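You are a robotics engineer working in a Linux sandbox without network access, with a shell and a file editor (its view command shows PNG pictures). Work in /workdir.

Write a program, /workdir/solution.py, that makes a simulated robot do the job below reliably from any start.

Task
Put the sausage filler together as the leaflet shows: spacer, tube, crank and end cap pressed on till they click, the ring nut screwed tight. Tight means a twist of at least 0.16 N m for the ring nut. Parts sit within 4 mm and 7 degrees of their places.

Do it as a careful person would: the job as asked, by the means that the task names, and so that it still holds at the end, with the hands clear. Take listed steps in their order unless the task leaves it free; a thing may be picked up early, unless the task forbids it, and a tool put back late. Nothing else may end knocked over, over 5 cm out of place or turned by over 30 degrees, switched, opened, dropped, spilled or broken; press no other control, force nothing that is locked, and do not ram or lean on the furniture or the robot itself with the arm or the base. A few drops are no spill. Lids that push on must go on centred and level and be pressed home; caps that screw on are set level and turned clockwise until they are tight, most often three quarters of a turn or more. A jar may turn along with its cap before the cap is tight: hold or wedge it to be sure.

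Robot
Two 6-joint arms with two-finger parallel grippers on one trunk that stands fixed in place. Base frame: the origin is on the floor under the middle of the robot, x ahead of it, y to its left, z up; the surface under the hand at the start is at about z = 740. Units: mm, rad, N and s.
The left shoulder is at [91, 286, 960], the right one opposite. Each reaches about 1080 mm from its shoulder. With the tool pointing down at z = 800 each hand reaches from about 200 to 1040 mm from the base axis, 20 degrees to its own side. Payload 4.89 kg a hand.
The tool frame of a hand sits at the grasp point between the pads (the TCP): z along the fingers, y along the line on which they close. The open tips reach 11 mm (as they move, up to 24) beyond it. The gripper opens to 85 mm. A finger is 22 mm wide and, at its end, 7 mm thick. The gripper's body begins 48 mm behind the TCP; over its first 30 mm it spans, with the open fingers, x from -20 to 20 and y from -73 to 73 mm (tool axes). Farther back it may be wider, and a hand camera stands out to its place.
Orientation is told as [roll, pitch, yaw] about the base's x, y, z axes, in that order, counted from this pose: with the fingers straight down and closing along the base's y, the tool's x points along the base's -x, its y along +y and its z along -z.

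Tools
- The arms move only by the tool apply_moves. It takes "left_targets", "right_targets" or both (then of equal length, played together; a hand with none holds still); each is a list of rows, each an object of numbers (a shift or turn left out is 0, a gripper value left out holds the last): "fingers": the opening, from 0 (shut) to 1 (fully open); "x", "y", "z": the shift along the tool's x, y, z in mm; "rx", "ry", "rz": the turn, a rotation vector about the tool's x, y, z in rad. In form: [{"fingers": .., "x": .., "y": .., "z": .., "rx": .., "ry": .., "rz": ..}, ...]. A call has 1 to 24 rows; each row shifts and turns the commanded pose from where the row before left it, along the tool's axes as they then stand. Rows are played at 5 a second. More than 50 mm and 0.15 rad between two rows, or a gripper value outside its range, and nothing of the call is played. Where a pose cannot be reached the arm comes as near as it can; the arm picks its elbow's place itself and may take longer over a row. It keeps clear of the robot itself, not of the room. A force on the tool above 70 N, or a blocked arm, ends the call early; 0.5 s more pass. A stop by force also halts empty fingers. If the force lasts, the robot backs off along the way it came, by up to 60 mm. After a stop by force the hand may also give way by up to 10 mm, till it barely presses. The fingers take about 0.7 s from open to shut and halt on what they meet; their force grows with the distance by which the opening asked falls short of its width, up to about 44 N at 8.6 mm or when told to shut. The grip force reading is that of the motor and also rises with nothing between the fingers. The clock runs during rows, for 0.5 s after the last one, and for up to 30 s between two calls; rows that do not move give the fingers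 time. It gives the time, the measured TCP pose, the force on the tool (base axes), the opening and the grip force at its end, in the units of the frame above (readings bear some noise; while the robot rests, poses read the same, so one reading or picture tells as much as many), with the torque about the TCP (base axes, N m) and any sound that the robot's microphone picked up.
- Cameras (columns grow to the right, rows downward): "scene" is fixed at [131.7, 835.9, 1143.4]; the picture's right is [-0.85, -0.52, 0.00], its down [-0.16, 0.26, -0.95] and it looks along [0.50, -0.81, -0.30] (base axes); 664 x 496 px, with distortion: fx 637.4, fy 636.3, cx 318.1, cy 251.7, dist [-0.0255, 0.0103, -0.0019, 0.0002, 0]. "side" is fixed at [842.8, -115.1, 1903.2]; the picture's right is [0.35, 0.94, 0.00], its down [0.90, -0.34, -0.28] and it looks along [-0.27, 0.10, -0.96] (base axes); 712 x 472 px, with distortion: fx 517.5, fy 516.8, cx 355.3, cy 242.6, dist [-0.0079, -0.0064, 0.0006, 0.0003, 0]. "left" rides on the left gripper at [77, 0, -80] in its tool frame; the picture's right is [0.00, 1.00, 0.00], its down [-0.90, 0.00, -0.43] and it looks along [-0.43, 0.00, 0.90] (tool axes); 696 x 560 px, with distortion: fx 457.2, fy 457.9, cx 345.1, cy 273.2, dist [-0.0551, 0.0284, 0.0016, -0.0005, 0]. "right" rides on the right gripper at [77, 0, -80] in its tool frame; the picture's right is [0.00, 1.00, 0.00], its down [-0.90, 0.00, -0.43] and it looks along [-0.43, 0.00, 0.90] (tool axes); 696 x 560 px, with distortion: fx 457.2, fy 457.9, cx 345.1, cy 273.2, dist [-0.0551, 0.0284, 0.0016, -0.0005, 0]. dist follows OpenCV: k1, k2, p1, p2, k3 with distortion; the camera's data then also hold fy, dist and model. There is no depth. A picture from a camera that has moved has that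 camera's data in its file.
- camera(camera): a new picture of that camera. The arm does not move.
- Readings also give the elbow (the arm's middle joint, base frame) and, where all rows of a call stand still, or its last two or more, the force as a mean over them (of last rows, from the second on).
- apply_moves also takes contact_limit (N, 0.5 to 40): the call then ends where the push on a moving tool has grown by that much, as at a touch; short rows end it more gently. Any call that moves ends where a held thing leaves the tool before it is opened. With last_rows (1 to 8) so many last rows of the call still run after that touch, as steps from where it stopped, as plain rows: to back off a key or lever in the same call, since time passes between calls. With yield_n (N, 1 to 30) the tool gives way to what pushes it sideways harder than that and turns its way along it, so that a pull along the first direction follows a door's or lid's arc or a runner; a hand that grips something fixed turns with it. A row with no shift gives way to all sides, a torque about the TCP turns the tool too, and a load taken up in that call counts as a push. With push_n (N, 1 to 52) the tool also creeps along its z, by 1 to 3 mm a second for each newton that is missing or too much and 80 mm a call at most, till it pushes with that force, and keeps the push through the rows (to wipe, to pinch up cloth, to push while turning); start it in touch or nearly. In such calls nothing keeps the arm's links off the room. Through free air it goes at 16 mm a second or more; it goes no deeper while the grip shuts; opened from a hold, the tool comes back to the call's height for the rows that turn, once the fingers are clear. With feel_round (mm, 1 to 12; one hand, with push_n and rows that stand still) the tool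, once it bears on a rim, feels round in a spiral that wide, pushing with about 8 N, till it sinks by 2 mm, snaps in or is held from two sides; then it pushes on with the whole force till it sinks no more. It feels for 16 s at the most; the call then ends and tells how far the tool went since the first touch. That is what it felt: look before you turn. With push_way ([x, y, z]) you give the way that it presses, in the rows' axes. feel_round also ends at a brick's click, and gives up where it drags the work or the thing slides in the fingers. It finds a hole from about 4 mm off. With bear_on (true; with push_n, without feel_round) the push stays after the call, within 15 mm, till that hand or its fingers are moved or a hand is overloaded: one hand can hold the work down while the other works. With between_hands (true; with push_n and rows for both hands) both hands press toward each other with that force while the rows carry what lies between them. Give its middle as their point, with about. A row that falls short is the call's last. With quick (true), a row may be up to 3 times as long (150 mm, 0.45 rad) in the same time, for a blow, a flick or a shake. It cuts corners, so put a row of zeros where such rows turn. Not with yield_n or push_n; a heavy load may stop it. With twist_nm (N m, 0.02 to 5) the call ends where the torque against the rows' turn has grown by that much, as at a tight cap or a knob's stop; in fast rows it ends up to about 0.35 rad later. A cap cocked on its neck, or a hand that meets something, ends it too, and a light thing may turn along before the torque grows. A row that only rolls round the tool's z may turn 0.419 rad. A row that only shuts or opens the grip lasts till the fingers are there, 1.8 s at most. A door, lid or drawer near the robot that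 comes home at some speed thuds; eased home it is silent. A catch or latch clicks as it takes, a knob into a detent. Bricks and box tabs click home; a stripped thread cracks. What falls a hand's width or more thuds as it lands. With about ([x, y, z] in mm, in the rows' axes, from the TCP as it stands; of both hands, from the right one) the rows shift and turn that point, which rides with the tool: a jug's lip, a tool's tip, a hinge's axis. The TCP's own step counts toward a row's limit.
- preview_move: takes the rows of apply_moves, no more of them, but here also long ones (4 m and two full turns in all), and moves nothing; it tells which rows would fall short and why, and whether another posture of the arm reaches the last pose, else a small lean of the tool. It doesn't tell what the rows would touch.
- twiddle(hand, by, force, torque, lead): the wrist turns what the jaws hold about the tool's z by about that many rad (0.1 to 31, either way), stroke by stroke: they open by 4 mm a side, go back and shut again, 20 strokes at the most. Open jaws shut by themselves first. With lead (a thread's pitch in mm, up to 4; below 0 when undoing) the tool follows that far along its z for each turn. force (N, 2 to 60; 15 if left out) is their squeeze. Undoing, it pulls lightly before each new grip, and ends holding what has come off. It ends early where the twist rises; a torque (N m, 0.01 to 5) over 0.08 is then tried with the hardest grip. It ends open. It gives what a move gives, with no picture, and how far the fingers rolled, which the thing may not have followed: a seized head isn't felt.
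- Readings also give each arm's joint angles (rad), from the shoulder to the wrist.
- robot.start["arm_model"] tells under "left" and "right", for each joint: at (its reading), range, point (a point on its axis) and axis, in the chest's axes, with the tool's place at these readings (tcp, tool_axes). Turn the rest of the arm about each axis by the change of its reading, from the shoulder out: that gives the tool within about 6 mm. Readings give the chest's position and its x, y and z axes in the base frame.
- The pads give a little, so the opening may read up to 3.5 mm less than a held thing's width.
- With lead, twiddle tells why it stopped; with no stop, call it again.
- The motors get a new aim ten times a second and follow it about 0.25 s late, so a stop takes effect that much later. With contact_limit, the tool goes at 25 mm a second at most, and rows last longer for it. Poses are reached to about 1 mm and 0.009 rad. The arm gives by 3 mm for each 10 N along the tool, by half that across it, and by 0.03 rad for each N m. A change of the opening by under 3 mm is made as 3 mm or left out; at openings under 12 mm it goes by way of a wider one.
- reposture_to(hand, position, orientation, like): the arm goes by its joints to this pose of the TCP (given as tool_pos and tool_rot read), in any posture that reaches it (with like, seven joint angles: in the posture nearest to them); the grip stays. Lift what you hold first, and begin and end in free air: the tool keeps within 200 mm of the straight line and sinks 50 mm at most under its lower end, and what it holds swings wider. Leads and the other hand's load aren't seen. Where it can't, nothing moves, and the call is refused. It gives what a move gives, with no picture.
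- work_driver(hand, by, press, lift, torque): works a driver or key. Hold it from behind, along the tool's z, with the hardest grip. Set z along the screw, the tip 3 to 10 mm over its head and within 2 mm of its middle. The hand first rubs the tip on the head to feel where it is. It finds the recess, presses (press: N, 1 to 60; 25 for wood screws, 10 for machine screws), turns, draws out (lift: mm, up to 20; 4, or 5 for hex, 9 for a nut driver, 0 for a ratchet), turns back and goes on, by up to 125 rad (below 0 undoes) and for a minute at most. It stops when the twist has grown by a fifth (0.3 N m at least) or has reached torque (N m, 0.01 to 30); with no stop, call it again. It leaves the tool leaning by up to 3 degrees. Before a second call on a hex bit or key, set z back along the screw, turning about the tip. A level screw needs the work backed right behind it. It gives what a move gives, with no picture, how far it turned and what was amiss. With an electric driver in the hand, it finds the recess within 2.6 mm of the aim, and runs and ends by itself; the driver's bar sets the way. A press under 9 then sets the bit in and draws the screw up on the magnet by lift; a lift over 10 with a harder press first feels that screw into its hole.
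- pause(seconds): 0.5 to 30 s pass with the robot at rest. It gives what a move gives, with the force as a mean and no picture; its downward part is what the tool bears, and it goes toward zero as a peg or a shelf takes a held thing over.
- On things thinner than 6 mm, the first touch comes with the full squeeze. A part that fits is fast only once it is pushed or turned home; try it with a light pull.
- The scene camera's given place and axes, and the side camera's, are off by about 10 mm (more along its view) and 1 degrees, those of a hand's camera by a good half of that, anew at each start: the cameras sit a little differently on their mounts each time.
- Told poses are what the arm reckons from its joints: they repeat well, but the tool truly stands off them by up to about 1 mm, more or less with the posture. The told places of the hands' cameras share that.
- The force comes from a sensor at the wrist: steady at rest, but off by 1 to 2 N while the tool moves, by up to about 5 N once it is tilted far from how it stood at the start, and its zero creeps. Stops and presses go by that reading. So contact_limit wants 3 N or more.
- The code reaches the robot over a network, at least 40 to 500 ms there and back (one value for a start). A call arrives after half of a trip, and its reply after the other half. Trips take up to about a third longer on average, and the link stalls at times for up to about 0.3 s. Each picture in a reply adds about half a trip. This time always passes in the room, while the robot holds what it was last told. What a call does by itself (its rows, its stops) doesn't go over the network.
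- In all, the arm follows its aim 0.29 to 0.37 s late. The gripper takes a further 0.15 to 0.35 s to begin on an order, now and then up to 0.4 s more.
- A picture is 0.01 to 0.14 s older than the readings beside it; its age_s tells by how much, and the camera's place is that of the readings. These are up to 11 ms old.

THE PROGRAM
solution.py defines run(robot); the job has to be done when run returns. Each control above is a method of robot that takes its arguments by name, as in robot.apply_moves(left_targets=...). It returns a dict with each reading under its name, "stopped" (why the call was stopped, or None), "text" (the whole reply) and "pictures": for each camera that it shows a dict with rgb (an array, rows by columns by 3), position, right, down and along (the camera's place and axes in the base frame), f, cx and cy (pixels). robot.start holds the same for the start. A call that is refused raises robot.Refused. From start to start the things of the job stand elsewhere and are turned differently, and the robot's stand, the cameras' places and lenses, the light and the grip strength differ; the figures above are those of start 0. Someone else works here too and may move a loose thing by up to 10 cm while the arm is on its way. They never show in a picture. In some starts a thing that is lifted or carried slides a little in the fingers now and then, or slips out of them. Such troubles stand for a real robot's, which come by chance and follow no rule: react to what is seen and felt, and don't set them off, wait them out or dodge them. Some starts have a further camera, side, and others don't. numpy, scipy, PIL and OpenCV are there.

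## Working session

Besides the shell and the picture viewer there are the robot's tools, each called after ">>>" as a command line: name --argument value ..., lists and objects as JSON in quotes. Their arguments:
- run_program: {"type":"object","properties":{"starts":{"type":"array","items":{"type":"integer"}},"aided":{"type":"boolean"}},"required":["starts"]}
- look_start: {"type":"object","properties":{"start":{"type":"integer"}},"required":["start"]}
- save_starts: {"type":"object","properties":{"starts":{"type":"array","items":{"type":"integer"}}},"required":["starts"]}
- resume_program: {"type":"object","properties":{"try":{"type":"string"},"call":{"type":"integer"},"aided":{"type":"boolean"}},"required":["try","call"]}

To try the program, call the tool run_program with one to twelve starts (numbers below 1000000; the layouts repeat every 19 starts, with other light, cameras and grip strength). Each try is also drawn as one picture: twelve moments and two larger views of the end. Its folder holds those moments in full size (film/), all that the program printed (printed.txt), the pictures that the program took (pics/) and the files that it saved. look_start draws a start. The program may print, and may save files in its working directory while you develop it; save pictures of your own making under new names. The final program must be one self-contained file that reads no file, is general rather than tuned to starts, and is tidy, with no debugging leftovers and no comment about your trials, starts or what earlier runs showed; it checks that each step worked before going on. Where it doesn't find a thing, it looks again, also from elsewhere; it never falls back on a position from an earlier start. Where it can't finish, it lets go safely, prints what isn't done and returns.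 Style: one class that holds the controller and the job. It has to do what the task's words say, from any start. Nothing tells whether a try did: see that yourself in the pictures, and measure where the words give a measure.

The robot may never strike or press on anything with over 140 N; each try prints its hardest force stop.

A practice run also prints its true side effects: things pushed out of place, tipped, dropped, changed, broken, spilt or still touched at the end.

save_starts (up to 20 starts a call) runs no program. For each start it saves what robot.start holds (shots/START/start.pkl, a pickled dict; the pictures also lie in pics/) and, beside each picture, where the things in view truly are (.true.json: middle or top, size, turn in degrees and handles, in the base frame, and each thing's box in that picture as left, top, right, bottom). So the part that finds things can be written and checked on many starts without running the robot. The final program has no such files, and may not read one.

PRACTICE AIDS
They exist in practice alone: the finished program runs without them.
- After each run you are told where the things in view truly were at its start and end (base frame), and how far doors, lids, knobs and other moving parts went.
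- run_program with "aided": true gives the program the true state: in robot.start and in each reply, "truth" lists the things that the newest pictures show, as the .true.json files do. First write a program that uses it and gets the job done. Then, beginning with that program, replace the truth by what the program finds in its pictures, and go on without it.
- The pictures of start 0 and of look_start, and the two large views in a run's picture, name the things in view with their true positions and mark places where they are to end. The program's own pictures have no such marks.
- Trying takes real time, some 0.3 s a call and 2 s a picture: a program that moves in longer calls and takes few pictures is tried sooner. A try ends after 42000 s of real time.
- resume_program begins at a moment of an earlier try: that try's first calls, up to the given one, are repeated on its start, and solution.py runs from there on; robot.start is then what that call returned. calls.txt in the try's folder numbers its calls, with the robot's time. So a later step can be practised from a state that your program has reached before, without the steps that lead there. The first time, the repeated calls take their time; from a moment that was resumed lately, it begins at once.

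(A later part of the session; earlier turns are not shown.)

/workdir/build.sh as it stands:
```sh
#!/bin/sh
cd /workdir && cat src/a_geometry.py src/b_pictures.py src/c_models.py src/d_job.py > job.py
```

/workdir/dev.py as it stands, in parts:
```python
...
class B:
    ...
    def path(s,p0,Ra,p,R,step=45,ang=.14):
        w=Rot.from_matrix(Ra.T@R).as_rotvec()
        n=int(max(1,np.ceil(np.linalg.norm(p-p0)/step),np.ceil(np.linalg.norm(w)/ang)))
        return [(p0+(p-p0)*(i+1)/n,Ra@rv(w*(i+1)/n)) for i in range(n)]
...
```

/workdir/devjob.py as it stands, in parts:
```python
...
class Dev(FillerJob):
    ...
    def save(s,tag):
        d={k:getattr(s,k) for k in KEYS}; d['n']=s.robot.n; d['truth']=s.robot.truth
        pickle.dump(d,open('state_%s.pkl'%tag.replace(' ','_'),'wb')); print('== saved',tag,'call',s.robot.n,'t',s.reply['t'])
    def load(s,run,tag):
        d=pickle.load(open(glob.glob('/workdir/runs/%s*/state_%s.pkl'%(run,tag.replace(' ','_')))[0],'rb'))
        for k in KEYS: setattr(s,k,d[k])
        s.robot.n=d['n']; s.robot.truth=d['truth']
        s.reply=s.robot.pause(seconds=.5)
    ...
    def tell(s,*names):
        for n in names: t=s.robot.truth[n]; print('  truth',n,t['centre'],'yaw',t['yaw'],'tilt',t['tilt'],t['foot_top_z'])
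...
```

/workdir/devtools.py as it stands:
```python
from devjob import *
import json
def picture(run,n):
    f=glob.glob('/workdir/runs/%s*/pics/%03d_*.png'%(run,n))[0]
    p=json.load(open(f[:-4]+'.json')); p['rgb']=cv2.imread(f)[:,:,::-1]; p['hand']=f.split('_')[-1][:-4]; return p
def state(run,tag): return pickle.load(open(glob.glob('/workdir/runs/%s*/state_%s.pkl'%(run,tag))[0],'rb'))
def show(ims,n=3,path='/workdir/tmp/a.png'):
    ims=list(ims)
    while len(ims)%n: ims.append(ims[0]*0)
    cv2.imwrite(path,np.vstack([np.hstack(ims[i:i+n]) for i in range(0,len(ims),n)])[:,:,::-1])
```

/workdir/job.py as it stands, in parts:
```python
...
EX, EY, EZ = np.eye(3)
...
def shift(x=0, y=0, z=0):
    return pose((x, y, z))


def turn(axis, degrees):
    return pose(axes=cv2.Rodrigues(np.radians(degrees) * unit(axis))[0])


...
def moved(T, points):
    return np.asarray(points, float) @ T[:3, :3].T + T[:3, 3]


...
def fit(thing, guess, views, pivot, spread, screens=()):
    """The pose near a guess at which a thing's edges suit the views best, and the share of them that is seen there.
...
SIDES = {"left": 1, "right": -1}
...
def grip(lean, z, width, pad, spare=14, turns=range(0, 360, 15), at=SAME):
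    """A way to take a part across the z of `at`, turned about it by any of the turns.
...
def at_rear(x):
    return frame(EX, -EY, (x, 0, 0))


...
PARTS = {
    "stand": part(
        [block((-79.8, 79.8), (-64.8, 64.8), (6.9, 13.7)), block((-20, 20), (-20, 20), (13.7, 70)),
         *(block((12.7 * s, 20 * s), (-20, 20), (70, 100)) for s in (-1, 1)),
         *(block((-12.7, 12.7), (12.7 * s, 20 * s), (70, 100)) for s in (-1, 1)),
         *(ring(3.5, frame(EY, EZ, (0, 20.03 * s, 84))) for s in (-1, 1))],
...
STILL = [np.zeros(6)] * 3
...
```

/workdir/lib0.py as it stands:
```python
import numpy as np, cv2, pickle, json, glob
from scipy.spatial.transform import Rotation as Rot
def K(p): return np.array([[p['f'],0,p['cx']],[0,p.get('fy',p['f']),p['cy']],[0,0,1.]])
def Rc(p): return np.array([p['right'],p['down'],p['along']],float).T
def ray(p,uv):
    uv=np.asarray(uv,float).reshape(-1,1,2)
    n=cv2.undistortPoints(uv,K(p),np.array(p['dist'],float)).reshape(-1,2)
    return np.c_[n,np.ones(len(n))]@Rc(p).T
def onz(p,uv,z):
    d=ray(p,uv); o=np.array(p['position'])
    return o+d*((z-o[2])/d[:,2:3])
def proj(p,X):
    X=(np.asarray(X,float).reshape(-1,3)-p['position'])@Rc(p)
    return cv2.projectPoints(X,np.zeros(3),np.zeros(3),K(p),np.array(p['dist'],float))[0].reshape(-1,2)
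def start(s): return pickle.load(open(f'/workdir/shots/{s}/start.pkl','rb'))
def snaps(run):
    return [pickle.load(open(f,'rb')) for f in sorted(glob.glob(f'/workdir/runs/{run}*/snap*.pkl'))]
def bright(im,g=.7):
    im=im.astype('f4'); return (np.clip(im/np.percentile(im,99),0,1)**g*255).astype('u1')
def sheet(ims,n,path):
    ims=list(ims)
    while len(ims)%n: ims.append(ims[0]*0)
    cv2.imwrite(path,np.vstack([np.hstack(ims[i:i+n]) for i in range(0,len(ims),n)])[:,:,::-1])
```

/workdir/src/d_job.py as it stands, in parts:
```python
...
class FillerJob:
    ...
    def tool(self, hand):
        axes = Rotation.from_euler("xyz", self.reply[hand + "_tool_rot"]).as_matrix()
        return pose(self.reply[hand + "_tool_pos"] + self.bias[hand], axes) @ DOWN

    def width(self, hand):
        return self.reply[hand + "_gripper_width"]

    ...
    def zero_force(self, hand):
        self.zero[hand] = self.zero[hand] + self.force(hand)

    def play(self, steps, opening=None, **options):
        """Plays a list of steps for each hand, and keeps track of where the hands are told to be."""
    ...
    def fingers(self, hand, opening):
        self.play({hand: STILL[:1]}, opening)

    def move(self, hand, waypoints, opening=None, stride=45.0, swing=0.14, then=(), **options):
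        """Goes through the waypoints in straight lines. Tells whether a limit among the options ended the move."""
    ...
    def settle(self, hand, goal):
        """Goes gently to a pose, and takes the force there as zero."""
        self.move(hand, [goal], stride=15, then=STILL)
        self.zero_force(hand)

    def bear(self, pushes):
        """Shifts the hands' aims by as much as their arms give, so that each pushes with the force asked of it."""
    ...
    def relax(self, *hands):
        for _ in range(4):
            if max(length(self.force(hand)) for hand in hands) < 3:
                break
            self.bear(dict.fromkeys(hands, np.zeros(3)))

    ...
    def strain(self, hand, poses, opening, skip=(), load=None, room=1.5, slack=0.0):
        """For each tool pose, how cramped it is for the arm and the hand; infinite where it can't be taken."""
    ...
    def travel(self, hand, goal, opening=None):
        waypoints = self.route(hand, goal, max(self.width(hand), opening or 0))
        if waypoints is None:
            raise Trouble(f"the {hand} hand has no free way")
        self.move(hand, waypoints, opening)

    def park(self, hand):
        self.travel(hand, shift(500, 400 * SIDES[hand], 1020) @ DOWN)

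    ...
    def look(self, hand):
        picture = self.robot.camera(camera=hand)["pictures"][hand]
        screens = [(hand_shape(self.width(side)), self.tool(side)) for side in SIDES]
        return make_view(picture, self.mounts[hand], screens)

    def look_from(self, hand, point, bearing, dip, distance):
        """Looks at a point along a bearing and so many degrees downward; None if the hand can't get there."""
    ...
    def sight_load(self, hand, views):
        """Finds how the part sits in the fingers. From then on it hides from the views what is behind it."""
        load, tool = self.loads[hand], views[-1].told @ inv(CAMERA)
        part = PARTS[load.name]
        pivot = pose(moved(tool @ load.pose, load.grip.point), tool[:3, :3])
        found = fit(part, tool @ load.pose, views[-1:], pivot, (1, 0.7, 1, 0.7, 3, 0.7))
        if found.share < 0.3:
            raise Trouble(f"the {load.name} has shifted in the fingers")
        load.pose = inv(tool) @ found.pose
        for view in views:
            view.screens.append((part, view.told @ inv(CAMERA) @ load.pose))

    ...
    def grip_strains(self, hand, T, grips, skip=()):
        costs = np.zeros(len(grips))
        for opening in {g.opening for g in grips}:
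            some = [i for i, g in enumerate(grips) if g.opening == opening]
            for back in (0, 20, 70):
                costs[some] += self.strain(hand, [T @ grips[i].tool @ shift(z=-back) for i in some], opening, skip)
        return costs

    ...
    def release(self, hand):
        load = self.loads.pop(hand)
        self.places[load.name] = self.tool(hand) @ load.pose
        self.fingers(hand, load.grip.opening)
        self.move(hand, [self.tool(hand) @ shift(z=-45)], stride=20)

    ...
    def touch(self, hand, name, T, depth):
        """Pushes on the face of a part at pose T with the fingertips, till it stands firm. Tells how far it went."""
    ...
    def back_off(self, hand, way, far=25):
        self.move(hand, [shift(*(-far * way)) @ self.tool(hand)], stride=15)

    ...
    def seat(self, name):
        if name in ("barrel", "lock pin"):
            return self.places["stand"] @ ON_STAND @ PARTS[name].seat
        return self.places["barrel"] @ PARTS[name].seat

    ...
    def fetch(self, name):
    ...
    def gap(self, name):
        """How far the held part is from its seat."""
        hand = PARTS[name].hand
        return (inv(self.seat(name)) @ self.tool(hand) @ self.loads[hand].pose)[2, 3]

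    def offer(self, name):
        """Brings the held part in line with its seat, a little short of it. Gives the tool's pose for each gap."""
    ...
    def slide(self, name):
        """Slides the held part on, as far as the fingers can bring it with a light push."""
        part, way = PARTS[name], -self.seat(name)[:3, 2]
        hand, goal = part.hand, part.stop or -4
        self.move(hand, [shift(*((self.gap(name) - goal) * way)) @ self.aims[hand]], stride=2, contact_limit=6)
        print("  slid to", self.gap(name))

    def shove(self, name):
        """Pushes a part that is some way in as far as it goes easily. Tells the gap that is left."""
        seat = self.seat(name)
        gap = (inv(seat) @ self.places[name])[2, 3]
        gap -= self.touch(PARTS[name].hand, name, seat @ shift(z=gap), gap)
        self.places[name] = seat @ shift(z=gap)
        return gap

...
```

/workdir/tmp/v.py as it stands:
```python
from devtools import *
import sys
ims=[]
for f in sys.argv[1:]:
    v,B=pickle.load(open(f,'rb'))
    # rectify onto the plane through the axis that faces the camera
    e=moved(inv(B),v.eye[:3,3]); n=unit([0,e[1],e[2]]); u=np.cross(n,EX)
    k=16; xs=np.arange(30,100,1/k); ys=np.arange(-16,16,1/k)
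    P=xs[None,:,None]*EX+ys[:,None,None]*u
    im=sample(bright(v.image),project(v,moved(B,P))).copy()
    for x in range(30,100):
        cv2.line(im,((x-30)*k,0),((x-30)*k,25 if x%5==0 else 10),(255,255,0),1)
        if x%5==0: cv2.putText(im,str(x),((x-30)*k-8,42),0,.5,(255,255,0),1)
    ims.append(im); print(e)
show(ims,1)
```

```bash
cd /workdir; head -42 runs/027_start8/printed.txt | cut -c1-220;  ./py tmp/v.py runs/027_start8/a.pkl
```

```text
  fit001 crank share 0.42 d [-0.06 -0.16  0.18] [-0.31  0.19 -1.08] mid [ 614.22 -147.02  832.03] swell 0.000 0.1s
  fit002 crank share 0.39 d [-0.03 -0.24 -0.03] [0.05 0.49 0.29] mid [ 618.54 -146.43  831.11] swell -0.000 0.0s
  fit003 crank share 0.46 d [-0.17 -0.09 -0.19] [-1.43  0.34  8.73] mid [ 628.35 -145.99  831.57] swell -0.000 0.1s
  fit004 crank share 0.78 d [-0.2  -0.05 -0.27] [-1.2   0.21  0.3 ] mid [ 626.79 -146.03  831.42] swell -0.000 0.1s
  fit005 crank share 0.59 d [-0.07 -0.23 -0.12] [ 1.09  0.59 -5.43] mid [ 625.8  -146.17  831.17] swell -0.000 0.1s
  #286 t625.4 r 16 {'contact_limit': 6} [624.0, -113.5, 877.3] F [-0.9, -2.5, -0.2] T [0.09, -0.1, -0.05] w 22.1 stopped in row 16 (right hand): CONTACT 
  slid to -0.31522829073659864
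  truth crank [621.0, -118.0, 832.0] yaw -14.0 tilt 90 [783.0, 880.0]
  truth auger [619.0, -45.0, 867.0] yaw -3.0 tilt 90 [850.0, 884.0]
== saved slid call 287 t 625.4
  #288 t629.7 l 14  [624.4, 96.8, 903.4] F [0.2, -0.9, -2.5] T [-0.21, -0.07, -0.07] w 72.0  
  #289 t631.4 l 1  [624.4, 97.0, 903.5] F [0.23, -0.86, -2.28] T [-0.18, -0.06, -0.1] w 37.1  
  #290 t632.5 l 1  [618.4, 68.2, 876.5] F [0.3, -1.1, -2.0] T [-0.12, -0.08, -0.08] w 37.1  
  #291 t634.2 l 4  [617.8, 59.8, 876.3] F [0.36, -1.09, -2.76] T [-0.18, -0.05, -0.11] w 37.1  
  #292 t636.6 l 6 {'contact_limit': 6} [618.2, 52.1, 876.4] F [0.0, 0.7, -1.8] T [-0.13, -0.12, -0.11] w 37.1 stopped in row 6 (left hand): CONTACT 
  #293 t638.7 l 6  [618.4, 51.8, 876.4] F [-1.33, 4.92, -2.13] T [-0.11, -0.14, -0.2] w 37.1  
  #293 t638.7 r 6  [624.2, -114.3, 877.2] F [-0.65, -9.41, 2.22] T [0.06, -0.04, -0.02] w 22.1  
  #294 t640.9 l 6  [618.3, 51.6, 876.4] F [-2.11, 14.17, -0.09] T [-0.08, -0.12, -0.27] w 37.6  
  #294 t640.9 r 6  [624.3, -114.2, 877.2] F [-0.35, -15.14, 2.08] T [0.05, -0.07, -0.01] w 22.1  
  #295 t643.0 l 6  [618.0, 51.7, 876.4] F [-0.46, 15.32, -0.29] T [-0.07, -0.12, -0.22] w 37.6  
  #295 t643.0 r 6  [624.6, -114.0, 877.2] F [-0.01, -20.62, 2.39] T [0.07, -0.06, 0.07] w 22.1  
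  #296 t645.1 l 6  [617.7, 52.2, 876.7] F [0.29, 6.85, -4.45] T [0.0, -0.17, -0.14] w 37.1  
  #296 t645.1 r 6  [624.3, -113.8, 877.0] F [-0.52, -9.81, -0.68] T [0.1, -0.06, 0.06] w 22.1  
  #297 t647.3 l 6  [617.9, 52.1, 877.0] F [-0.4, 2.93, -3.94] T [-0.08, -0.18, -0.13] w 37.1  
  #297 t647.3 r 6  [624.2, -114.0, 877.3] F [-0.39, -4.83, -1.77] T [0.07, -0.07, -0.03] w 22.1  
  #298 t649.4 l 6  [617.9, 52.3, 877.0] F [-0.38, 0.21, -2.36] T [-0.15, -0.13, -0.09] w 37.1  
  #298 t649.4 r 6  [624.9, -113.9, 877.0] F [-2.02, -3.19, -0.48] T [0.09, -0.08, 0.0] w 22.1  
  #299 t651.1 r 1  [624.9, -113.9, 877.0] F [-1.13, -2.12, 0.43] T [0.17, -0.11, -0.15] w 38.4  
  #300 t652.6 r 3  [635.9, -146.4, 905.8] F [-0.9, -1.1, 0.3] T [0.13, -0.05, -0.1] w 38.4  
  truth crank [621.0, -118.0, 830.0] yaw 62.0 tilt 91 [781.0, 879.0]
  truth auger [619.0, -45.0, 867.0] yaw 2.0 tilt 90 [850.0, 884.0]
  #302 t654.9 r 4  [640.5, -169.5, 899.8] F [-0.9, -0.1, 1.5] T [-0.1, -0.09, -0.06] w 38.4  
  #303 t656.7 r 1  [640.4, -169.5, 899.9] F [-0.92, -0.25, 1.29] T [-0.07, -0.1, -0.04] w 13.1  
  #304 t657.8 r 1  [625.6, -141.4, 875.9] F [-1.3, -1.0, 1.4] T [0.0, -0.15, -0.16] w 13.1  
  #305 t659.5 r 4  [626.1, -132.6, 875.8] F [-0.62, -1.65, 0.37] T [0.23, -0.02, -0.14] w 13.1  
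  #306 t661.8 r 6 {'contact_limit': 6} [625.5, -125.8, 875.8] F [-1.8, -3.0, 0.3] T [0.14, -0.15, -0.21] w 13.1 stopped in row 6 (right hand): CONTACT 
gap -0.19313106404123281
  #307 t663.9 l 6  [618.1, 52.3, 877.0] F [0.65, 4.46, 0.02] T [-0.13, -0.08, -0.14] w 37.1  
  #307 t663.9 r 6  [625.3, -125.5, 875.6] F [0.3, -9.14, 2.56] T [0.1, -0.16, -0.2] w 13.1  
  #308 t666.0 l 6  [618.3, 52.0, 877.1] F [-1.97, 13.49, 0.21] T [-0.08, -0.11, -0.22] w 37.6  
  #308 t666.0 r 6  [625.7, -125.1, 875.7] F [-1.42, -20.49, 5.15] T [0.07, -0.13, -0.11] w 13.1  
  #309 t668.1 l 6  [618.5, 51.9, 877.0] F [-2.09, 22.57, 2.3] T [-0.04, -0.09, -0.29] w 38.1  
[ 74.37   0.44 202.4 ]
```

View /workdir/tmp/a.png

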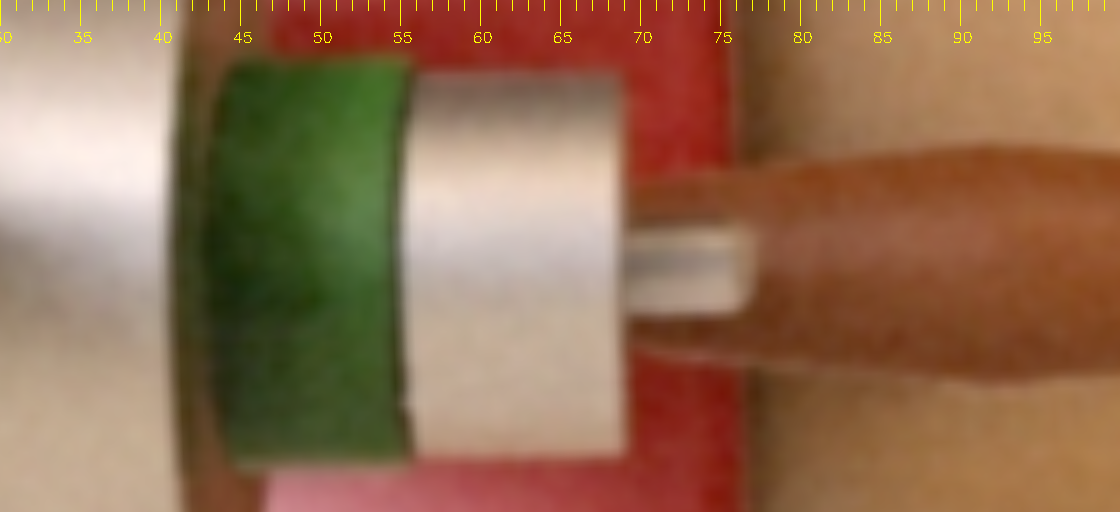

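```bash
cd /workdir; python - <<'E'
s=open('src/d_job.py').read()
s=s.replace("""        found = fit(part, tool @ load.pose, views[-1:], pivot, (1, 0.7, 1, 0.7, 3, 0.7))
""","""        rolls = range(-15, 16, 5) if load.name == "crank" else (0,)
        found = max((fit(part, tool @ load.pose @ turn(EZ, roll), views[-1:], pivot, (1, 0.7, 1, 1.5, 3, 1.5))
                     for roll in rolls), key=lambda result: result.share)
""")
open('src/d_job.py','w').write(s)
E
./build.sh
cat >> devjob.py <<'E'
def top(j,tag,hand='right',names=('auger','barrel','thrust collar','crank')):
    B=j.places['barrel']; p=moved(B,(62,0,0))
    for b,d,r in ((90,88,200),(60,85,200),(30,80,200),(90,80,210),(0,80,220)):
        v=j.look_from(hand,p,b,d,r)
        if v: break
    pickle.dump((v,B),open(tag+'.pkl','wb')); j.tell(*names)
E
cp tmp/v.py topview.py
cat > solution.py <<'E'
import sys; sys.path.insert(0,'/workdir')
from devjob import *
def run(robot):
    j=Dev(robot); j.load('009','auger'); j.park('left')
    print(j.fitted, list(j.places))
    n='thrust collar'; j.fetch(n); j.offer(n); j.slide(n); j.release('right'); j.places[n]=j.seat(n); j.fitted.append(n)
    n='crank'; j.fetch(n); j.offer(n)
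    print('auger',j.touch('left','auger',j.seat('auger')@shift(z=4),4))
    j.save('backed')
    j.robot.loud=True
    j.slide(n); j.look('right'); j.tell(n,'auger','thrust collar','barrel')
    way=-j.seat(n)[:3,2]
    for push in (6,10,14,18,22,26):
        if j.clicked: break
        j.bear({'right':push*way,'left':-push*way}); print(j.gap(n))
    j.relax(*SIDES); j.release('right'); j.look('right'); j.tell(n,'auger')
    j.places[n]=j.seat(n)@shift(z=1.5)
    if not j.clicked:
        print('gap',j.shove(n))
        for push in (14,25,31,37,44,50,55):
            if j.clicked: break
            j.bear({'right':push*way,'left':-push*way})
        j.relax(*SIDES); j.back_off('right',way)
    j.back_off('left',-way)
    j.robot.loud=False
    top(j,'a'); j.save('pressed')
E
```

```text
(no output)
```

>>> resume_program --try "009_start8" --call 115 --aided true

```text
start 8: the program ran to its end; ended at 372 s after 70 calls; force stops 0; side effects: none; picture: runs/028_start8/film.png
truly, at the start (base frame, mm): filler stand middle [673.0, -73.0, 790.0], turned -164.0 degrees; filler barrel middle [797.0, -324.0, 807.0], turned -87.0 degrees; lock pin middle [605.0, 164.0, 763.0], turned -93.0 degrees; feed auger middle [805.0, 206.0, 767.0], turned -3.0 degrees; thrust collar middle [572.0, -363.0, 749.0], turned -102.0 degrees; feed hopper middle [796.0, -463.0, 768.0], turned -162.0 degrees; meat pusher middle [686.0, -462.0, 789.0], turned 125.0 degrees; star spacer middle [687.0, 289.0, 752.0], turned -37.0 degrees; sausage tube middle [703.0, 155.0, 782.0], turned -93.0 degrees; ring nut middle [575.0, 291.0, 759.0], turned -175.0 degrees; hand crank middle [683.0, -359.0, 774.0], turned -89.0 degrees; end cap middle [647.0, -562.0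, 749.0], turned 48.0 degrees; green tray middle [701.0, 220.0, 754.0], turned -93.0 degrees; orange tray middle [708.0, -382.0, 755.0], turned -89.0 degrees
truly, at the end (base frame, mm): filler stand middle [618.0, -29.0, 790.0], turned -90.0 degrees; filler barrel middle [619.0, -33.0, 875.0], turned -90.0 degrees; lock pin middle [611.0, -29.0, 823.0], turned -90.0 degrees; feed auger middle [619.0, -48.0, 867.0], turned 1.0 degrees; thrust collar middle [619.0, -83.0, 866.0], turned 1.0 degrees; feed hopper middle [796.0, -463.0, 768.0], turned -162.0 degrees; meat pusher middle [686.0, -462.0, 789.0], turned 125.0 degrees; star spacer middle [686.0, 290.0, 752.0], turned -37.0 degrees; sausage tube middle [702.0, 155.0, 782.0], turned -93.0 degrees; ring nut middle [574.0, 291.0, 759.0], turned -175.0 degrees; hand crank middle [618.0, -119.0, 831.0], turned -180.0 degrees; end cap middle [647.0, -562.0, 749.0], turned 48.0 degrees; green tray middle [700.0, 220.0, 754.0], turned -93.0 degrees; orange tray middle [708.0, -382.0, 755.0], turned -89.0 degrees; sausage filler leaflet middle [1002.0, -181.0, 873.0], turned -90.0 degrees
2, 1.04] T [0.16, -0.14, -0.23] w 13.1  
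  #172 t345.2 r 6 {'contact_limit': 6} [624.6, -126.3, 875.5] F [-0.9, -1.9, 0.5] T [0.07, -0.08, -0.11] w 13.1 stopped in row 6 (right hand): CONTACT 
gap 0.3079960878546546
  #173 t347.4 l 6  [609.6, 28.1, 883.8] F [-2.81, 6.79, 2.64] T [0.02, 0.09, 0.03] w 0.0  
  #173 t347.4 r 6  [624.3, -126.0, 875.0] F [-1.71, -9.21, 2.7] T [0.06, -0.08, -0.08] w 13.1  
  #174 t349.5 l 6  [609.7, 28.4, 883.8] F [-2.53, 14.38, 2.52] T [0.15, 0.07, 0.1] w 0.0  
  #174 t349.5 r 6  [624.1, -124.8, 875.2] F [-1.59, -18.51, 2.93] T [-0.05, -0.1, -0.07] w 13.1  
  #175 t351.6 l 6  [609.7, 28.2, 883.9] F [-2.81, 22.65, 3.3] T [0.28, 0.1, 0.18] w 0.0  
  #175 t351.6 r 6  [624.2, -124.6, 875.1] F [-1.54, -27.64, 4.72] T [-0.07, -0.09, -0.01] w 13.6  
  #176 t353.7 l 6  [609.7, 28.0, 883.8] F [-2.66, 28.54, 3.54] T [0.38, 0.04, 0.23] w 0.0  
  #176 t353.7 r 6  [624.1, -124.5, 875.3] F [-1.35, -33.19, 4.36] T [-0.13, -0.07, 0.01] w 13.6  
  #177 t356.8 l 6  [609.8, 27.0, 884.0] F [-2.7, 33.72, 3.23] T [0.41, 0.14, 0.22] w 0.0  {'heard': 'snap', 'TEXT': ['heard: snap']}
  #177 t356.8 r 6  [624.4, -124.6, 874.6] F [-1.28, -41.43, 5.05] T [-0.28, -0.18, 0.06] w 12.0  {'heard': 'snap', 'TEXT': ['heard: snap']}
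  #178 t358.9 l 6  [609.1, 27.0, 883.7] F [-1.2, 17.4, 2.37] T [0.21, 0.14, 0.11] w 0.0  
  #178 t358.9 r 6  [623.7, -125.0, 875.7] F [-0.94, -18.67, -0.66] T [-0.03, -0.1, -0.11] w 11.2  
  #179 t361.1 l 6  [608.8, 26.8, 884.0] F [-1.25, 9.05, 2.09] T [0.1, 0.06, 0.03] w 0.0  
  #179 t361.1 r 6  [623.3, -125.8, 875.9] F [-0.76, -10.98, -1.11] T [0.06, -0.08, -0.16] w 10.9  
  #180 t363.2 l 6  [608.4, 27.0, 884.4] F [-0.49, 3.73, 2.0] T [0.02, 0.1, 0.02] w 0.0  
  #180 t363.2 r 6  [624.0, -125.8, 876.3] F [-1.27, -5.64, -0.22] T [0.02, -0.14, -0.13] w 10.4  
  #181 t365.4 l 6  [608.4, 27.0, 884.4] F [-0.26, 3.56, 2.02] T [0.05, 0.13, 0.03] w 0.0  
  #181 t365.4 r 6  [624.0, -125.8, 876.2] F [-1.21, -5.36, -0.24] T [0.02, -0.13, -0.14] w 10.4  
  #182 t367.3 r 2  [624.3, -149.9, 876.1] F [-0.8, -0.3, 0.9] T [-0.02, -0.06, -0.04] w 13.6  
  #183 t368.7 l 2  [607.9, 50.0, 884.5] F [-1.1, -0.1, 2.2] T [0.01, 0.09, -0.01] w 0.0  
  truth auger [619.0, -48.0, 867.0] yaw 1.0 tilt 90 [849.0, 885.0]
  truth barrel [619.0, -33.0, 875.0] yaw -90.0 tilt 90 [811.0, 938.0]
  truth thrust collar [619.0, -83.0, 866.0] yaw 1.0 tilt 90 [851.0, 882.0]
  truth crank [618.0, -119.0, 831.0] yaw -180.0 tilt 90 [783.0, 880.0]
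== saved pressed call 185 t 371.9
```

```bash
cd /workdir; head -56 runs/028_start8/printed.txt | cut -c1-200;  ./py topview.py runs/027_start8/a.pkl runs/028_start8/a.pkl
```

```text
['stand', 'barrel', 'lock pin', 'auger'] ['spacer', 'tube', 'ring nut', 'thrust collar', 'crank', 'end cap', 'hopper', 'pusher', 'stand', 'barrel', 'lock pin', 'auger']
  fit001 thrust collar share 0.83 d [ 0.37 -0.53 -0.35] [-0.66  0.11  0.01] mid [ 572.37 -363.53  749.15] swell -0.002 0.1s
  fit002 thrust collar share 0.83 d [ 0.18  0.2  -0.38] [-0.14 -0.3   0.01] mid [ 572.55 -363.33  748.77] swell -0.002 0.1s
  fit003 thrust collar share 0.67 d [-0.62 -0.31 -0.47] [-0.32 -0.25 -0.31] mid [ 641.59 -140.65  913.52] swell -0.001 0.1s
  fit004 filler share 0.73 d [-0.18  0.66 -1.55] [-0.25  0.51 -0.46] mid [619.68 -33.59 874.  ] swell 0.002 0.1s
  #132 t268.0 r 23 {'contact_limit': 6} [622.5, -103.0, 874.4] F [-1.6, -3.4, 0.9] T [0.2, -0.19, -0.23] w 25.3 stopped in row 23 (right hand): CONTACT 
  slid to -0.032742181472393384
  fit005 crank share 0.76 d [ 0.39 -0.09 -0.52] [-0.87 -0.38  0.78] mid [ 683.39 -359.09  773.48] swell -0.001 0.1s
  fit006 crank share 0.71 d [ 0.21  0.13 -0.21] [ 0.   -0.9   0.08] mid [ 683.6  -358.96  773.27] swell 0.001 0.2s
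  fit007 crank share 0.41 d [-0.29 -0.28 -0.05] [-0.14 -0.92 -0.52] mid [ 624.57 -175.03  878.57] swell -0.000 0.1s
  fit008 crank share 0.40 d [ 0.14 -0.4  -0.11] [-0.39  0.2   0.2 ] mid [ 627.25 -176.05  878.25] swell 0.000 0.0s
  fit009 crank share 0.40 d [ 0.16 -0.47 -0.12] [ 0.22  0.25 -0.27] mid [ 630.85 -176.07  877.78] swell 0.000 0.0s
  fit010 crank share 0.41 d [-0.08 -0.31 -0.05] [-0.58 -0.31 -0.17] mid [ 633.64 -175.41  877.5 ] swell -0.000 0.0s
  fit011 crank share 0.74 d [-0.01 -0.35 -0.08] [ 0.94  0.06 -2.23] mid [ 638.6  -175.56  877.88] swell -0.000 0.1s
  fit012 crank share 0.74 d [-0.07 -0.17 -0.18] [-1.93 -0.03  1.41] mid [ 638.47 -175.63  878.07] swell 0.000 0.0s
  fit013 crank share 0.63 d [0.02 0.22 0.11] [-3.2  -0.57  5.04] mid [ 638.12 -175.63  878.04] swell -0.000 0.1s
  fit014 filler share 0.69 d [-0.8  -0.3   0.17] [-0.07  0.05  0.36] mid [619.38 -32.79 874.18] swell 0.002 0.2s
  #153 t309.5 l 7 {'contact_limit': 6} [609.9, 25.0, 884.0] F [-1.7, 1.1, 0.7] T [0.04, 0.03, 0.02] w 0.0 stopped in row 7 (left hand): CONTACT 
auger 6.024693489731596
== saved backed call 153 t 309.5
  #154 t313.6 r 17 {'contact_limit': 6} [623.2, -116.0, 875.8] F [-1.8, -1.3, 0.4] T [-0.01, -0.15, -0.11] w 22.1 stopped in row 17 (right hand): CONTACT 
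  slid to 1.8627963924770121
  truth crank [620.0, -120.0, 831.0] yaw 69.0 tilt 90 [783.0, 880.0]
  truth auger [619.0, -47.0, 867.0] yaw 0.0 tilt 90 [848.0, 886.0]
  truth thrust collar [620.0, -84.0, 866.0] yaw 0.0 tilt 90 [850.0, 883.0]
  truth barrel [619.0, -34.0, 875.0] yaw -83.0 tilt 90 [811.0, 938.0]
  #156 t316.1 l 6  [609.9, 26.7, 883.6] F [-2.35, 2.94, 2.25] T [0.09, 0.06, 0.03] w 0.0  
  #156 t316.1 r 6  [623.2, -115.8, 875.7] F [-0.82, -4.3, 0.14] T [-0.04, -0.1, -0.15] w 22.1  
1.672155639786677
  #157 t318.2 l 6  [609.6, 26.7, 883.5] F [-1.48, 6.01, 2.18] T [0.1, 0.04, 0.06] w 0.0  
  #157 t318.2 r 6  [623.1, -115.6, 875.7] F [-0.85, -6.97, 0.06] T [-0.06, -0.07, -0.08] w 22.1  
1.4769130347627382
  #158 t320.4 l 6  [610.0, 27.0, 883.5] F [-3.33, 9.27, 2.34] T [0.18, 0.06, 0.07] w 0.0  
  #158 t320.4 r 6  [623.2, -115.3, 875.0] F [-0.67, -12.12, 1.4] T [-0.04, -0.05, -0.15] w 22.1  
1.1838689972075827
  #159 t322.5 l 6  [610.0, 27.0, 883.5] F [-3.5, 14.38, 2.8] T [0.24, 0.03, 0.11] w 0.0  
  #159 t322.5 r 6  [623.1, -115.2, 874.7] F [-0.49, -15.59, 1.48] T [-0.02, -0.07, -0.15] w 22.1  
1.083799434882465
  #160 t324.6 l 6  [609.8, 27.3, 883.4] F [-1.8, 18.59, 1.67] T [0.3, 0.05, 0.16] w 0.0  
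  #160 t324.6 r 6  [623.4, -114.6, 874.8] F [-0.47, -20.62, 1.73] T [-0.08, -0.06, 0.01] w 22.1  
0.49928681999472246
  #161 t326.8 l 6  [610.0, 27.3, 883.5] F [-2.25, 21.19, 1.68] T [0.32, 0.08, 0.16] w 0.0  
  #161 t326.8 r 6  [623.2, -114.5, 874.8] F [-0.39, -23.87, 1.63] T [-0.13, -0.08, -0.01] w 22.1  
0.41202842329532885
  #162 t328.9 l 6  [609.5, 26.8, 883.3] F [-0.7, 11.11, 2.86] T [0.13, 0.13, 0.1] w 0.0  
  #162 t328.9 r 6  [623.5, -115.3, 875.6] F [-1.1, -12.78, -1.53] T [-0.13, -0.08, 0.01] w 22.1  
  #163 t331.1 l 6  [609.3, 26.5, 883.3] F [-1.1, 5.16, 2.45] T [0.04, 0.06, 0.03] w 0.0  
  #163 t331.1 r 6  [623.3, -116.0, 876.1] F [-1.42, -6.43, -2.12] T [-0.12, -0.12, -0.08] w 22.1  
  #164 t333.2 l 6  [609.3, 26.7, 883.3] F [-0.79, 2.25, 2.23] T [0.01, 0.07, 0.02] w 0.0  
  #164 t333.2 r 6  [623.4, -116.1, 875.8] F [-1.88, -3.38, -0.96] T [-0.13, -0.14, -0.05] w 22.1  
  #165 t334.7 r 1  [623.6, -115.9, 876.1] F [-1.5, -1.75, 0.99] T [-0.03, -0.18, -0.16] w 38.1  
  #166 t336.3 r 3  [635.9, -148.4, 904.7] F [-1.0, -1.2, 0.9] T [0.07, -0.09, -0.12] w 38.4  
  truth crank [619.0, -121.0, 830.0] yaw 155.0 tilt 91 [782.0, 879.0]
  truth auger [619.0, -48.0, 867.0] yaw 0.0 tilt 90 [849.0, 885.0]
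  #168 t338.4 r 3  [638.5, -171.0, 899.8] F [-1.8, -0.9, 1.5] T [0.0, -0.17, -0.19] w 38.4  
  #169 t340.2 r 1  [638.5, -170.9, 899.6] F [-1.75, -0.74, 1.26] T [0.01, -0.16, -0.2] w 13.1  
[ 74.37   0.44 202.4 ]
[ 82.26 -11.99 201.95]
```

View /workdir/tmp/a.png

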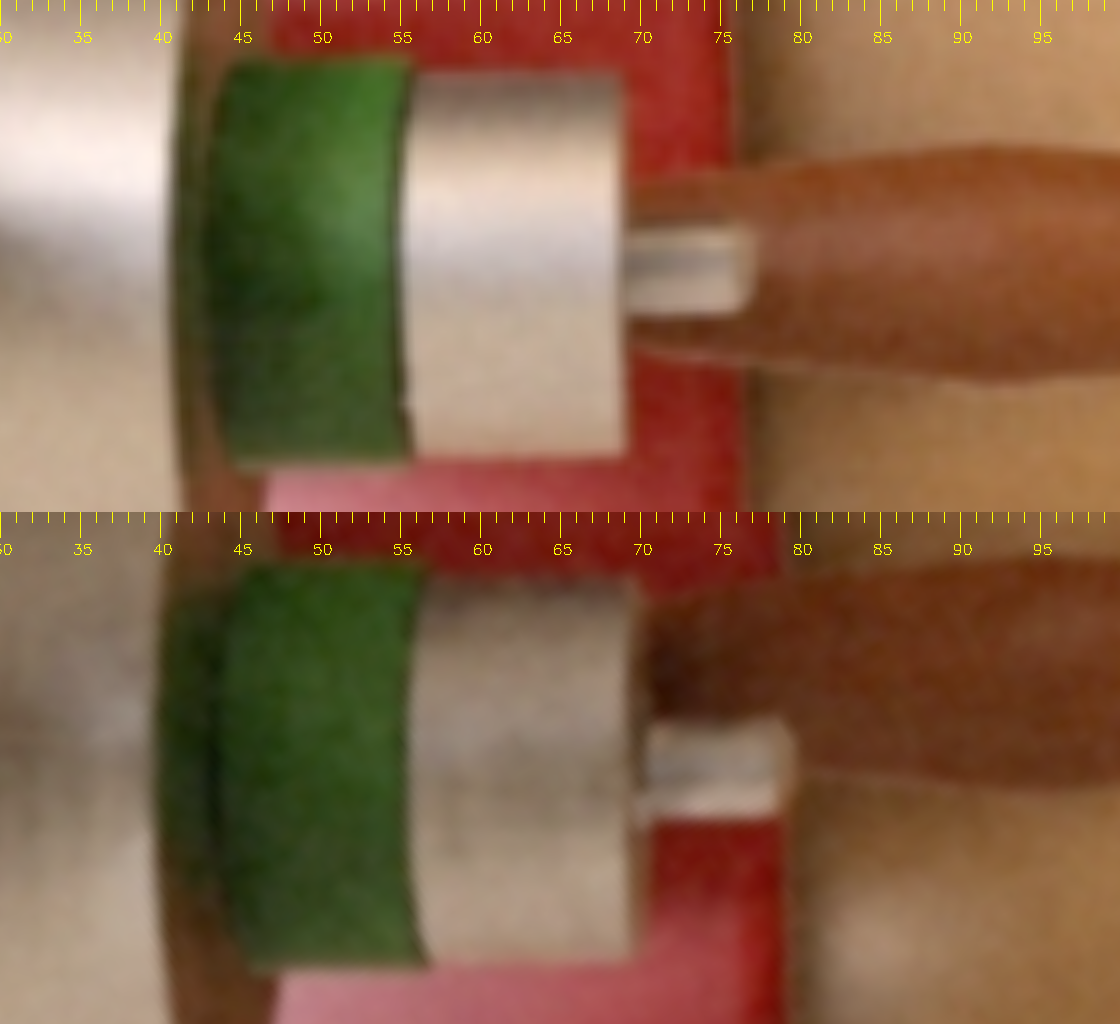

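```bash
cd /workdir
cat > solution.py <<'E'
import sys; sys.path.insert(0,'/workdir')
from devjob import *
def run(robot):
    j=Dev(robot); j.load('026','pulled')
    n='crank'; j.fetch(n); j.offer(n); j.save('offered')
    j.touch('left','ring nut',j.places['ring nut'],0)
    j.robot.loud=True
    way=-j.seat(n)[:3,2]
    for g in (14,8,6,5,4,3,2,1,0,-1):
        j.move('right',[shift(*((j.gap(n)-g)*way))@j.aims['right']],stride=2,then=STILL); j.look('right')
        print(g,'gap %.1f'%j.gap(n),[j.robot.truth[k]['centre'][1] for k in ('barrel','auger','thrust collar','crank')])
    j.relax(*SIDES); j.release('right'); j.back_off('left',-way)
    j.places[n]=j.seat(n); j.fitted.append(n)
    j.robot.loud=False
    top(j,'a'); j.save('on')
    # how hard can the tip be pulled?
    B=j.places['barrel']
    j.move('right',[shift(y=-120,z=30)@j.tool('right')])
    gs=PARTS['barrel'].grips; c=j.grip_strains('left',B,gs,['barrel']); g=gs[np.argmin(c)]
    j.travel('left',B@g.tool@shift(z=-50),g.opening); j.move('left',[B@g.tool],stride=10); j.fingers('left',0)
    gs=grip(44,0,6,(-8,3),14); T=B@at_rear(73.5)
    c=j.strain('right',[T@q.tool for q in gs],20,slack=2); q=gs[np.argmin(c)]
    j.travel('right',shift(*(-25*way))@T@q.tool@shift(z=-20)); j.fingers('right',20)
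    j.robot.loud=True
    j.settle('right',T@q.tool); j.fingers('right',0); j.play({'left':STILL}); j.zero_force('left')
    print(j.reply['right_finger_force'])
    for f in (8,14,20,24,28,32,36,40,44,48):
        j.bear({'right':-f*way,'left':0.85*f*way})
        if j.width('right')<2: break
E
```

```text
(no output)
```

>>> resume_program --try "026_start8" --call 294 --aided true

```text
start 8: the program ran to its end; ended at 756 s after 62 calls; force stops 0; side effects: sf barrel is still touched; picture: runs/029_start8/film.png
truly, at the start (base frame, mm): filler stand middle [673.0, -73.0, 790.0], turned -164.0 degrees; filler barrel middle [797.0, -324.0, 807.0], turned -87.0 degrees; lock pin middle [605.0, 164.0, 763.0], turned -93.0 degrees; feed auger middle [805.0, 206.0, 767.0], turned -3.0 degrees; thrust collar middle [572.0, -363.0, 749.0], turned -102.0 degrees; feed hopper middle [796.0, -463.0, 768.0], turned -162.0 degrees; meat pusher middle [686.0, -462.0, 789.0], turned 125.0 degrees; star spacer middle [687.0, 289.0, 752.0], turned -37.0 degrees; sausage tube middle [703.0, 155.0, 782.0], turned -93.0 degrees; ring nut middle [575.0, 291.0, 759.0], turned -175.0 degrees; hand crank middle [683.0, -359.0, 774.0], turned -89.0 degrees; end cap middle [647.0, -562.0, 749.0], turned 48.0 degrees; green tray middle [701.0, 220.0, 754.0], turned -93.0 degrees; orange tray middle [708.0, -382.0, 755.0], turned -89.0 degrees
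truly, at the end (base frame, mm): filler stand middle [619.0, -29.0, 790.0], turned -90.0 degrees; filler barrel middle [619.0, -30.0, 876.0], turned 79.0 degrees; lock pin middle [611.0, -29.0, 824.0], turned -90.0 degrees; feed auger middle [619.0, -43.0, 869.0], turned -138.0 degrees; thrust collar middle [619.0, -82.0, 870.0], turned 9.0 degrees; feed hopper middle [796.0, -463.0, 768.0], turned -162.0 degrees; sausage tube middle [618.0, 54.0, 865.0], turned -174.0 degrees; ring nut middle [619.0, 16.0, 867.0], turned -9.0 degrees; hand crank middle [619.0, -119.0, 835.0], turned -3.0 degrees; end cap middle [647.0, -562.0, 749.0], turned 48.0 degrees; orange tray middle [708.0, -382.0, 755.0], turned -89.0 degrees; green tray middle [700.0, 220.0, 754.0], turned -93.0 degrees; sausage filler leaflet middle [1002.0, -181.0, 873.0], turned -90.0 degrees
 876.5] F [0.05, 0.4, -2.57] T [-0.14, -0.11, -0.09] w 37.1  
  #335 t710.1 r 6  [623.7, -114.5, 877.2] F [-0.86, -5.05, -1.5] T [0.09, -0.04, -0.05] w 22.4  
  #336 t712.2 l 6  [619.7, 52.5, 876.5] F [0.13, 0.11, -2.39] T [-0.15, -0.12, -0.08] w 37.1  
  #336 t712.2 r 6  [623.7, -114.6, 877.0] F [-0.81, -2.38, -0.79] T [0.15, -0.04, -0.08] w 22.4  
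  #337 t713.8 r 1  [623.7, -114.6, 877.0] F [-0.7, -1.78, -0.28] T [0.2, -0.02, -0.08] w 38.4  
  #338 t715.3 r 3  [634.5, -147.5, 906.0] F [0.1, -0.8, 1.1] T [-0.01, 0.02, 0.03] w 38.4  
  #339 t716.6 l 2  [619.5, 77.6, 876.8] F [0.0, -1.1, -1.9] T [-0.13, -0.14, -0.07] w 37.1  
  truth auger [619.0, -45.0, 867.0] yaw 3.0 tilt 90 [850.0, 884.0]
  truth barrel [619.0, -33.0, 875.0] yaw -89.0 tilt 90 [811.0, 938.0]
  truth thrust collar [620.0, -82.0, 866.0] yaw 1.0 tilt 90 [848.0, 884.0]
  truth crank [620.0, -118.0, 830.0] yaw 80.0 tilt 91 [781.0, 879.0]
== saved on call 341 t 720.4
  #348 t739.8 r 6  [624.1, -127.3, 875.5] F [-0.34, -1.26, 0.61] T [0.09, -0.03, -0.05] w 20.3  
  #349 t741.5 r 1  [624.2, -127.3, 875.5] F [0.0, -1.54, 0.82] T [0.06, -0.05, -0.05] w 6.1  
  #350 t743.0 l 3  [620.8, -34.2, 924.7] F [0.57, -1.11, -1.59] T [0.04, 0.03, -0.15] w 40.0  
45.4
  #351 t745.1 l 6  [620.4, -33.6, 925.1] F [1.16, -3.51, -1.07] T [-0.12, 0.01, -0.14] w 40.0  
  #351 t745.1 r 6  [624.5, -128.7, 875.8] F [-0.9, -1.35, 0.21] T [0.08, -0.07, -0.16] w 6.1  
  #352 t747.3 l 6  [620.5, -33.1, 925.3] F [0.03, -7.1, -2.59] T [-0.38, -0.06, -0.07] w 40.0  
  #352 t747.3 r 6  [624.9, -129.6, 876.5] F [0.1, 6.17, -0.64] T [0.15, 0.01, -0.12] w 6.1  
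  #353 t749.4 l 6  [620.3, -32.6, 925.4] F [1.78, -13.65, -3.28] T [-0.45, -0.13, -0.03] w 40.0  
  #353 t749.4 r 6  [624.9, -129.6, 877.0] F [-1.32, 13.94, 0.48] T [0.22, -0.02, -0.17] w 6.1  
  #354 t751.5 l 6  [620.4, -32.2, 925.5] F [0.29, -16.44, -2.95] T [-0.48, -0.1, -0.1] w 40.0  
  #354 t751.5 r 6  [624.7, -129.4, 877.3] F [-1.14, 19.9, 0.19] T [0.23, 0.0, -0.21] w 6.1  
  #355 t753.7 l 6  [620.4, -31.7, 925.5] F [1.02, -18.88, -3.19] T [-0.62, -0.13, -0.07] w 40.0  
  #355 t753.7 r 6  [624.7, -129.6, 877.8] F [-1.47, 21.84, -0.43] T [0.32, 0.0, -0.24] w 6.1  
  #356 t755.7 l 6  [620.7, -29.5, 926.3] F [1.71, -15.19, -2.08] T [0.09, 0.03, -0.13] w 40.0 stopped in row 5 (right hand): the held thing left the tool 
  #356 t755.7 r 6  [626.8, -141.0, 879.0] F [-0.96, -1.22, 0.91] T [0.03, -0.07, -0.09] w 0.0 stopped in row 5 (right hand): the held thing left the tool
```

```bash
cd /workdir; cat runs/029_start8/printed.txt | cut -c1-160 | grep -v fit0
```

```text
== saved offered call 309 t 673.8
  #314 t684.4 l 6 {'contact_limit': 6} [619.8, 51.8, 876.3] F [0.2, 0.7, -2.7] T [-0.08, -0.11, -0.1] w 37.1 stopped in row 6 (left hand): CONTACT 
  #315 t687.6 r 11  [623.3, -129.8, 877.1] F [-0.17, -1.84, 0.1] T [0.12, -0.04, -0.04] w 22.4  
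14 gap 14.8 [-34.0, -49.0, -86.0, -132.0]
  #317 t690.3 r 7  [622.9, -122.7, 877.9] F [-0.7, -2.04, -0.41] T [0.09, -0.05, -0.06] w 22.4  
8 gap 7.7 [-34.0, -48.0, -85.0, -125.0]
  #319 t692.4 r 4  [623.6, -120.7, 877.5] F [-0.64, -1.63, -0.57] T [0.09, -0.03, -0.05] w 22.4  
6 gap 5.7 [-34.0, -48.0, -85.0, -123.0]
  #321 t694.6 r 4  [623.6, -120.7, 877.5] F [-0.56, -1.54, -0.64] T [0.14, -0.04, -0.06] w 22.4  
5 gap 5.7 [-34.0, -48.0, -85.0, -123.0]
  #323 t696.8 r 4  [623.5, -118.4, 877.1] F [-0.96, -1.48, -0.33] T [0.13, -0.05, -0.08] w 22.4  
4 gap 3.4 [-34.0, -48.0, -85.0, -121.0]
  #325 t698.9 r 4  [623.5, -118.5, 877.1] F [-1.03, -1.49, -0.46] T [0.09, -0.1, -0.1] w 22.4  
3 gap 3.5 [-34.0, -48.0, -85.0, -121.0]
  #327 t701.0 r 4  [623.4, -116.5, 877.3] F [-1.0, -1.89, -1.2] T [0.09, -0.01, -0.03] w 22.4  
2 gap 1.5 [-34.0, -46.0, -83.0, -119.0]
  #329 t703.2 r 4  [623.3, -115.8, 877.1] F [-1.02, -2.97, -1.7] T [-0.01, -0.03, -0.03] w 22.4  
1 gap 0.8 [-34.0, -46.0, -83.0, -119.0]
  #331 t705.3 r 4  [623.3, -115.8, 877.1] F [-0.98, -2.83, -1.7] T [-0.01, -0.01, 0.0] w 22.4  
0 gap 0.8 [-34.0, -46.0, -83.0, -119.0]
  #333 t707.5 r 4  [623.8, -114.5, 877.4] F [-0.87, -6.21, -2.32] T [0.0, -0.06, 0.01] w 22.4  
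-1 gap -0.4 [-33.0, -45.0, -82.0, -118.0]
  #335 t710.1 l 6  [619.7, 52.5, 876.5] F [0.05, 0.4, -2.57] T [-0.14, -0.11, -0.09] w 37.1  
  #335 t710.1 r 6  [623.7, -114.5, 877.2] F [-0.86, -5.05, -1.5] T [0.09, -0.04, -0.05] w 22.4  
  #336 t712.2 l 6  [619.7, 52.5, 876.5] F [0.13, 0.11, -2.39] T [-0.15, -0.12, -0.08] w 37.1  
  #336 t712.2 r 6  [623.7, -114.6, 877.0] F [-0.81, -2.38, -0.79] T [0.15, -0.04, -0.08] w 22.4  
  #337 t713.8 r 1  [623.7, -114.6, 877.0] F [-0.7, -1.78, -0.28] T [0.2, -0.02, -0.08] w 38.4  
  #338 t715.3 r 3  [634.5, -147.5, 906.0] F [0.1, -0.8, 1.1] T [-0.01, 0.02, 0.03] w 38.4  
  #339 t716.6 l 2  [619.5, 77.6, 876.8] F [0.0, -1.1, -1.9] T [-0.13, -0.14, -0.07] w 37.1  
  truth auger [619.0, -45.0, 867.0] yaw 3.0 tilt 90 [850.0, 884.0]
  truth barrel [619.0, -33.0, 875.0] yaw -89.0 tilt 90 [811.0, 938.0]
  truth thrust collar [620.0, -82.0, 866.0] yaw 1.0 tilt 90 [848.0, 884.0]
  truth crank [620.0, -118.0, 830.0] yaw 80.0 tilt 91 [781.0, 879.0]
== saved on call 341 t 720.4
  #348 t739.8 r 6  [624.1, -127.3, 875.5] F [-0.34, -1.26, 0.61] T [0.09, -0.03, -0.05] w 20.3  
  #349 t741.5 r 1  [624.2, -127.3, 875.5] F [0.0, -1.54, 0.82] T [0.06, -0.05, -0.05] w 6.1  
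  #350 t743.0 l 3  [620.8, -34.2, 924.7] F [0.57, -1.11, -1.59] T [0.04, 0.03, -0.15] w 40.0  
45.4
  #351 t745.1 l 6  [620.4, -33.6, 925.1] F [1.16, -3.51, -1.07] T [-0.12, 0.01, -0.14] w 40.0  
  #351 t745.1 r 6  [624.5, -128.7, 875.8] F [-0.9, -1.35, 0.21] T [0.08, -0.07, -0.16] w 6.1  
  #352 t747.3 l 6  [620.5, -33.1, 925.3] F [0.03, -7.1, -2.59] T [-0.38, -0.06, -0.07] w 40.0  
  #352 t747.3 r 6  [624.9, -129.6, 876.5] F [0.1, 6.17, -0.64] T [0.15, 0.01, -0.12] w 6.1  
  #353 t749.4 l 6  [620.3, -32.6, 925.4] F [1.78, -13.65, -3.28] T [-0.45, -0.13, -0.03] w 40.0  
  #353 t749.4 r 6  [624.9, -129.6, 877.0] F [-1.32, 13.94, 0.48] T [0.22, -0.02, -0.17] w 6.1  
  #354 t751.5 l 6  [620.4, -32.2, 925.5] F [0.29, -16.44, -2.95] T [-0.48, -0.1, -0.1] w 40.0  
  #354 t751.5 r 6  [624.7, -129.4, 877.3] F [-1.14, 19.9, 0.19] T [0.23, 0.0, -0.21] w 6.1  
  #355 t753.7 l 6  [620.4, -31.7, 925.5] F [1.02, -18.88, -3.19] T [-0.62, -0.13, -0.07] w 40.0  
  #355 t753.7 r 6  [624.7, -129.6, 877.8] F [-1.47, 21.84, -0.43] T [0.32, 0.0, -0.24] w 6.1  
  #356 t755.7 l 6  [620.7, -29.5, 926.3] F [1.71, -15.19, -2.08] T [0.09, 0.03, -0.13] w 40.0 stopped in row 5 (right hand): the held thing left the tool 
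  #356 t755.7 r 6  [626.8, -141.0, 879.0] F [-0.96, -1.22, 0.91] T [0.03, -0.07, -0.09] w 0.0 stopped in row 5 (right hand): the held thing left the tool 
```

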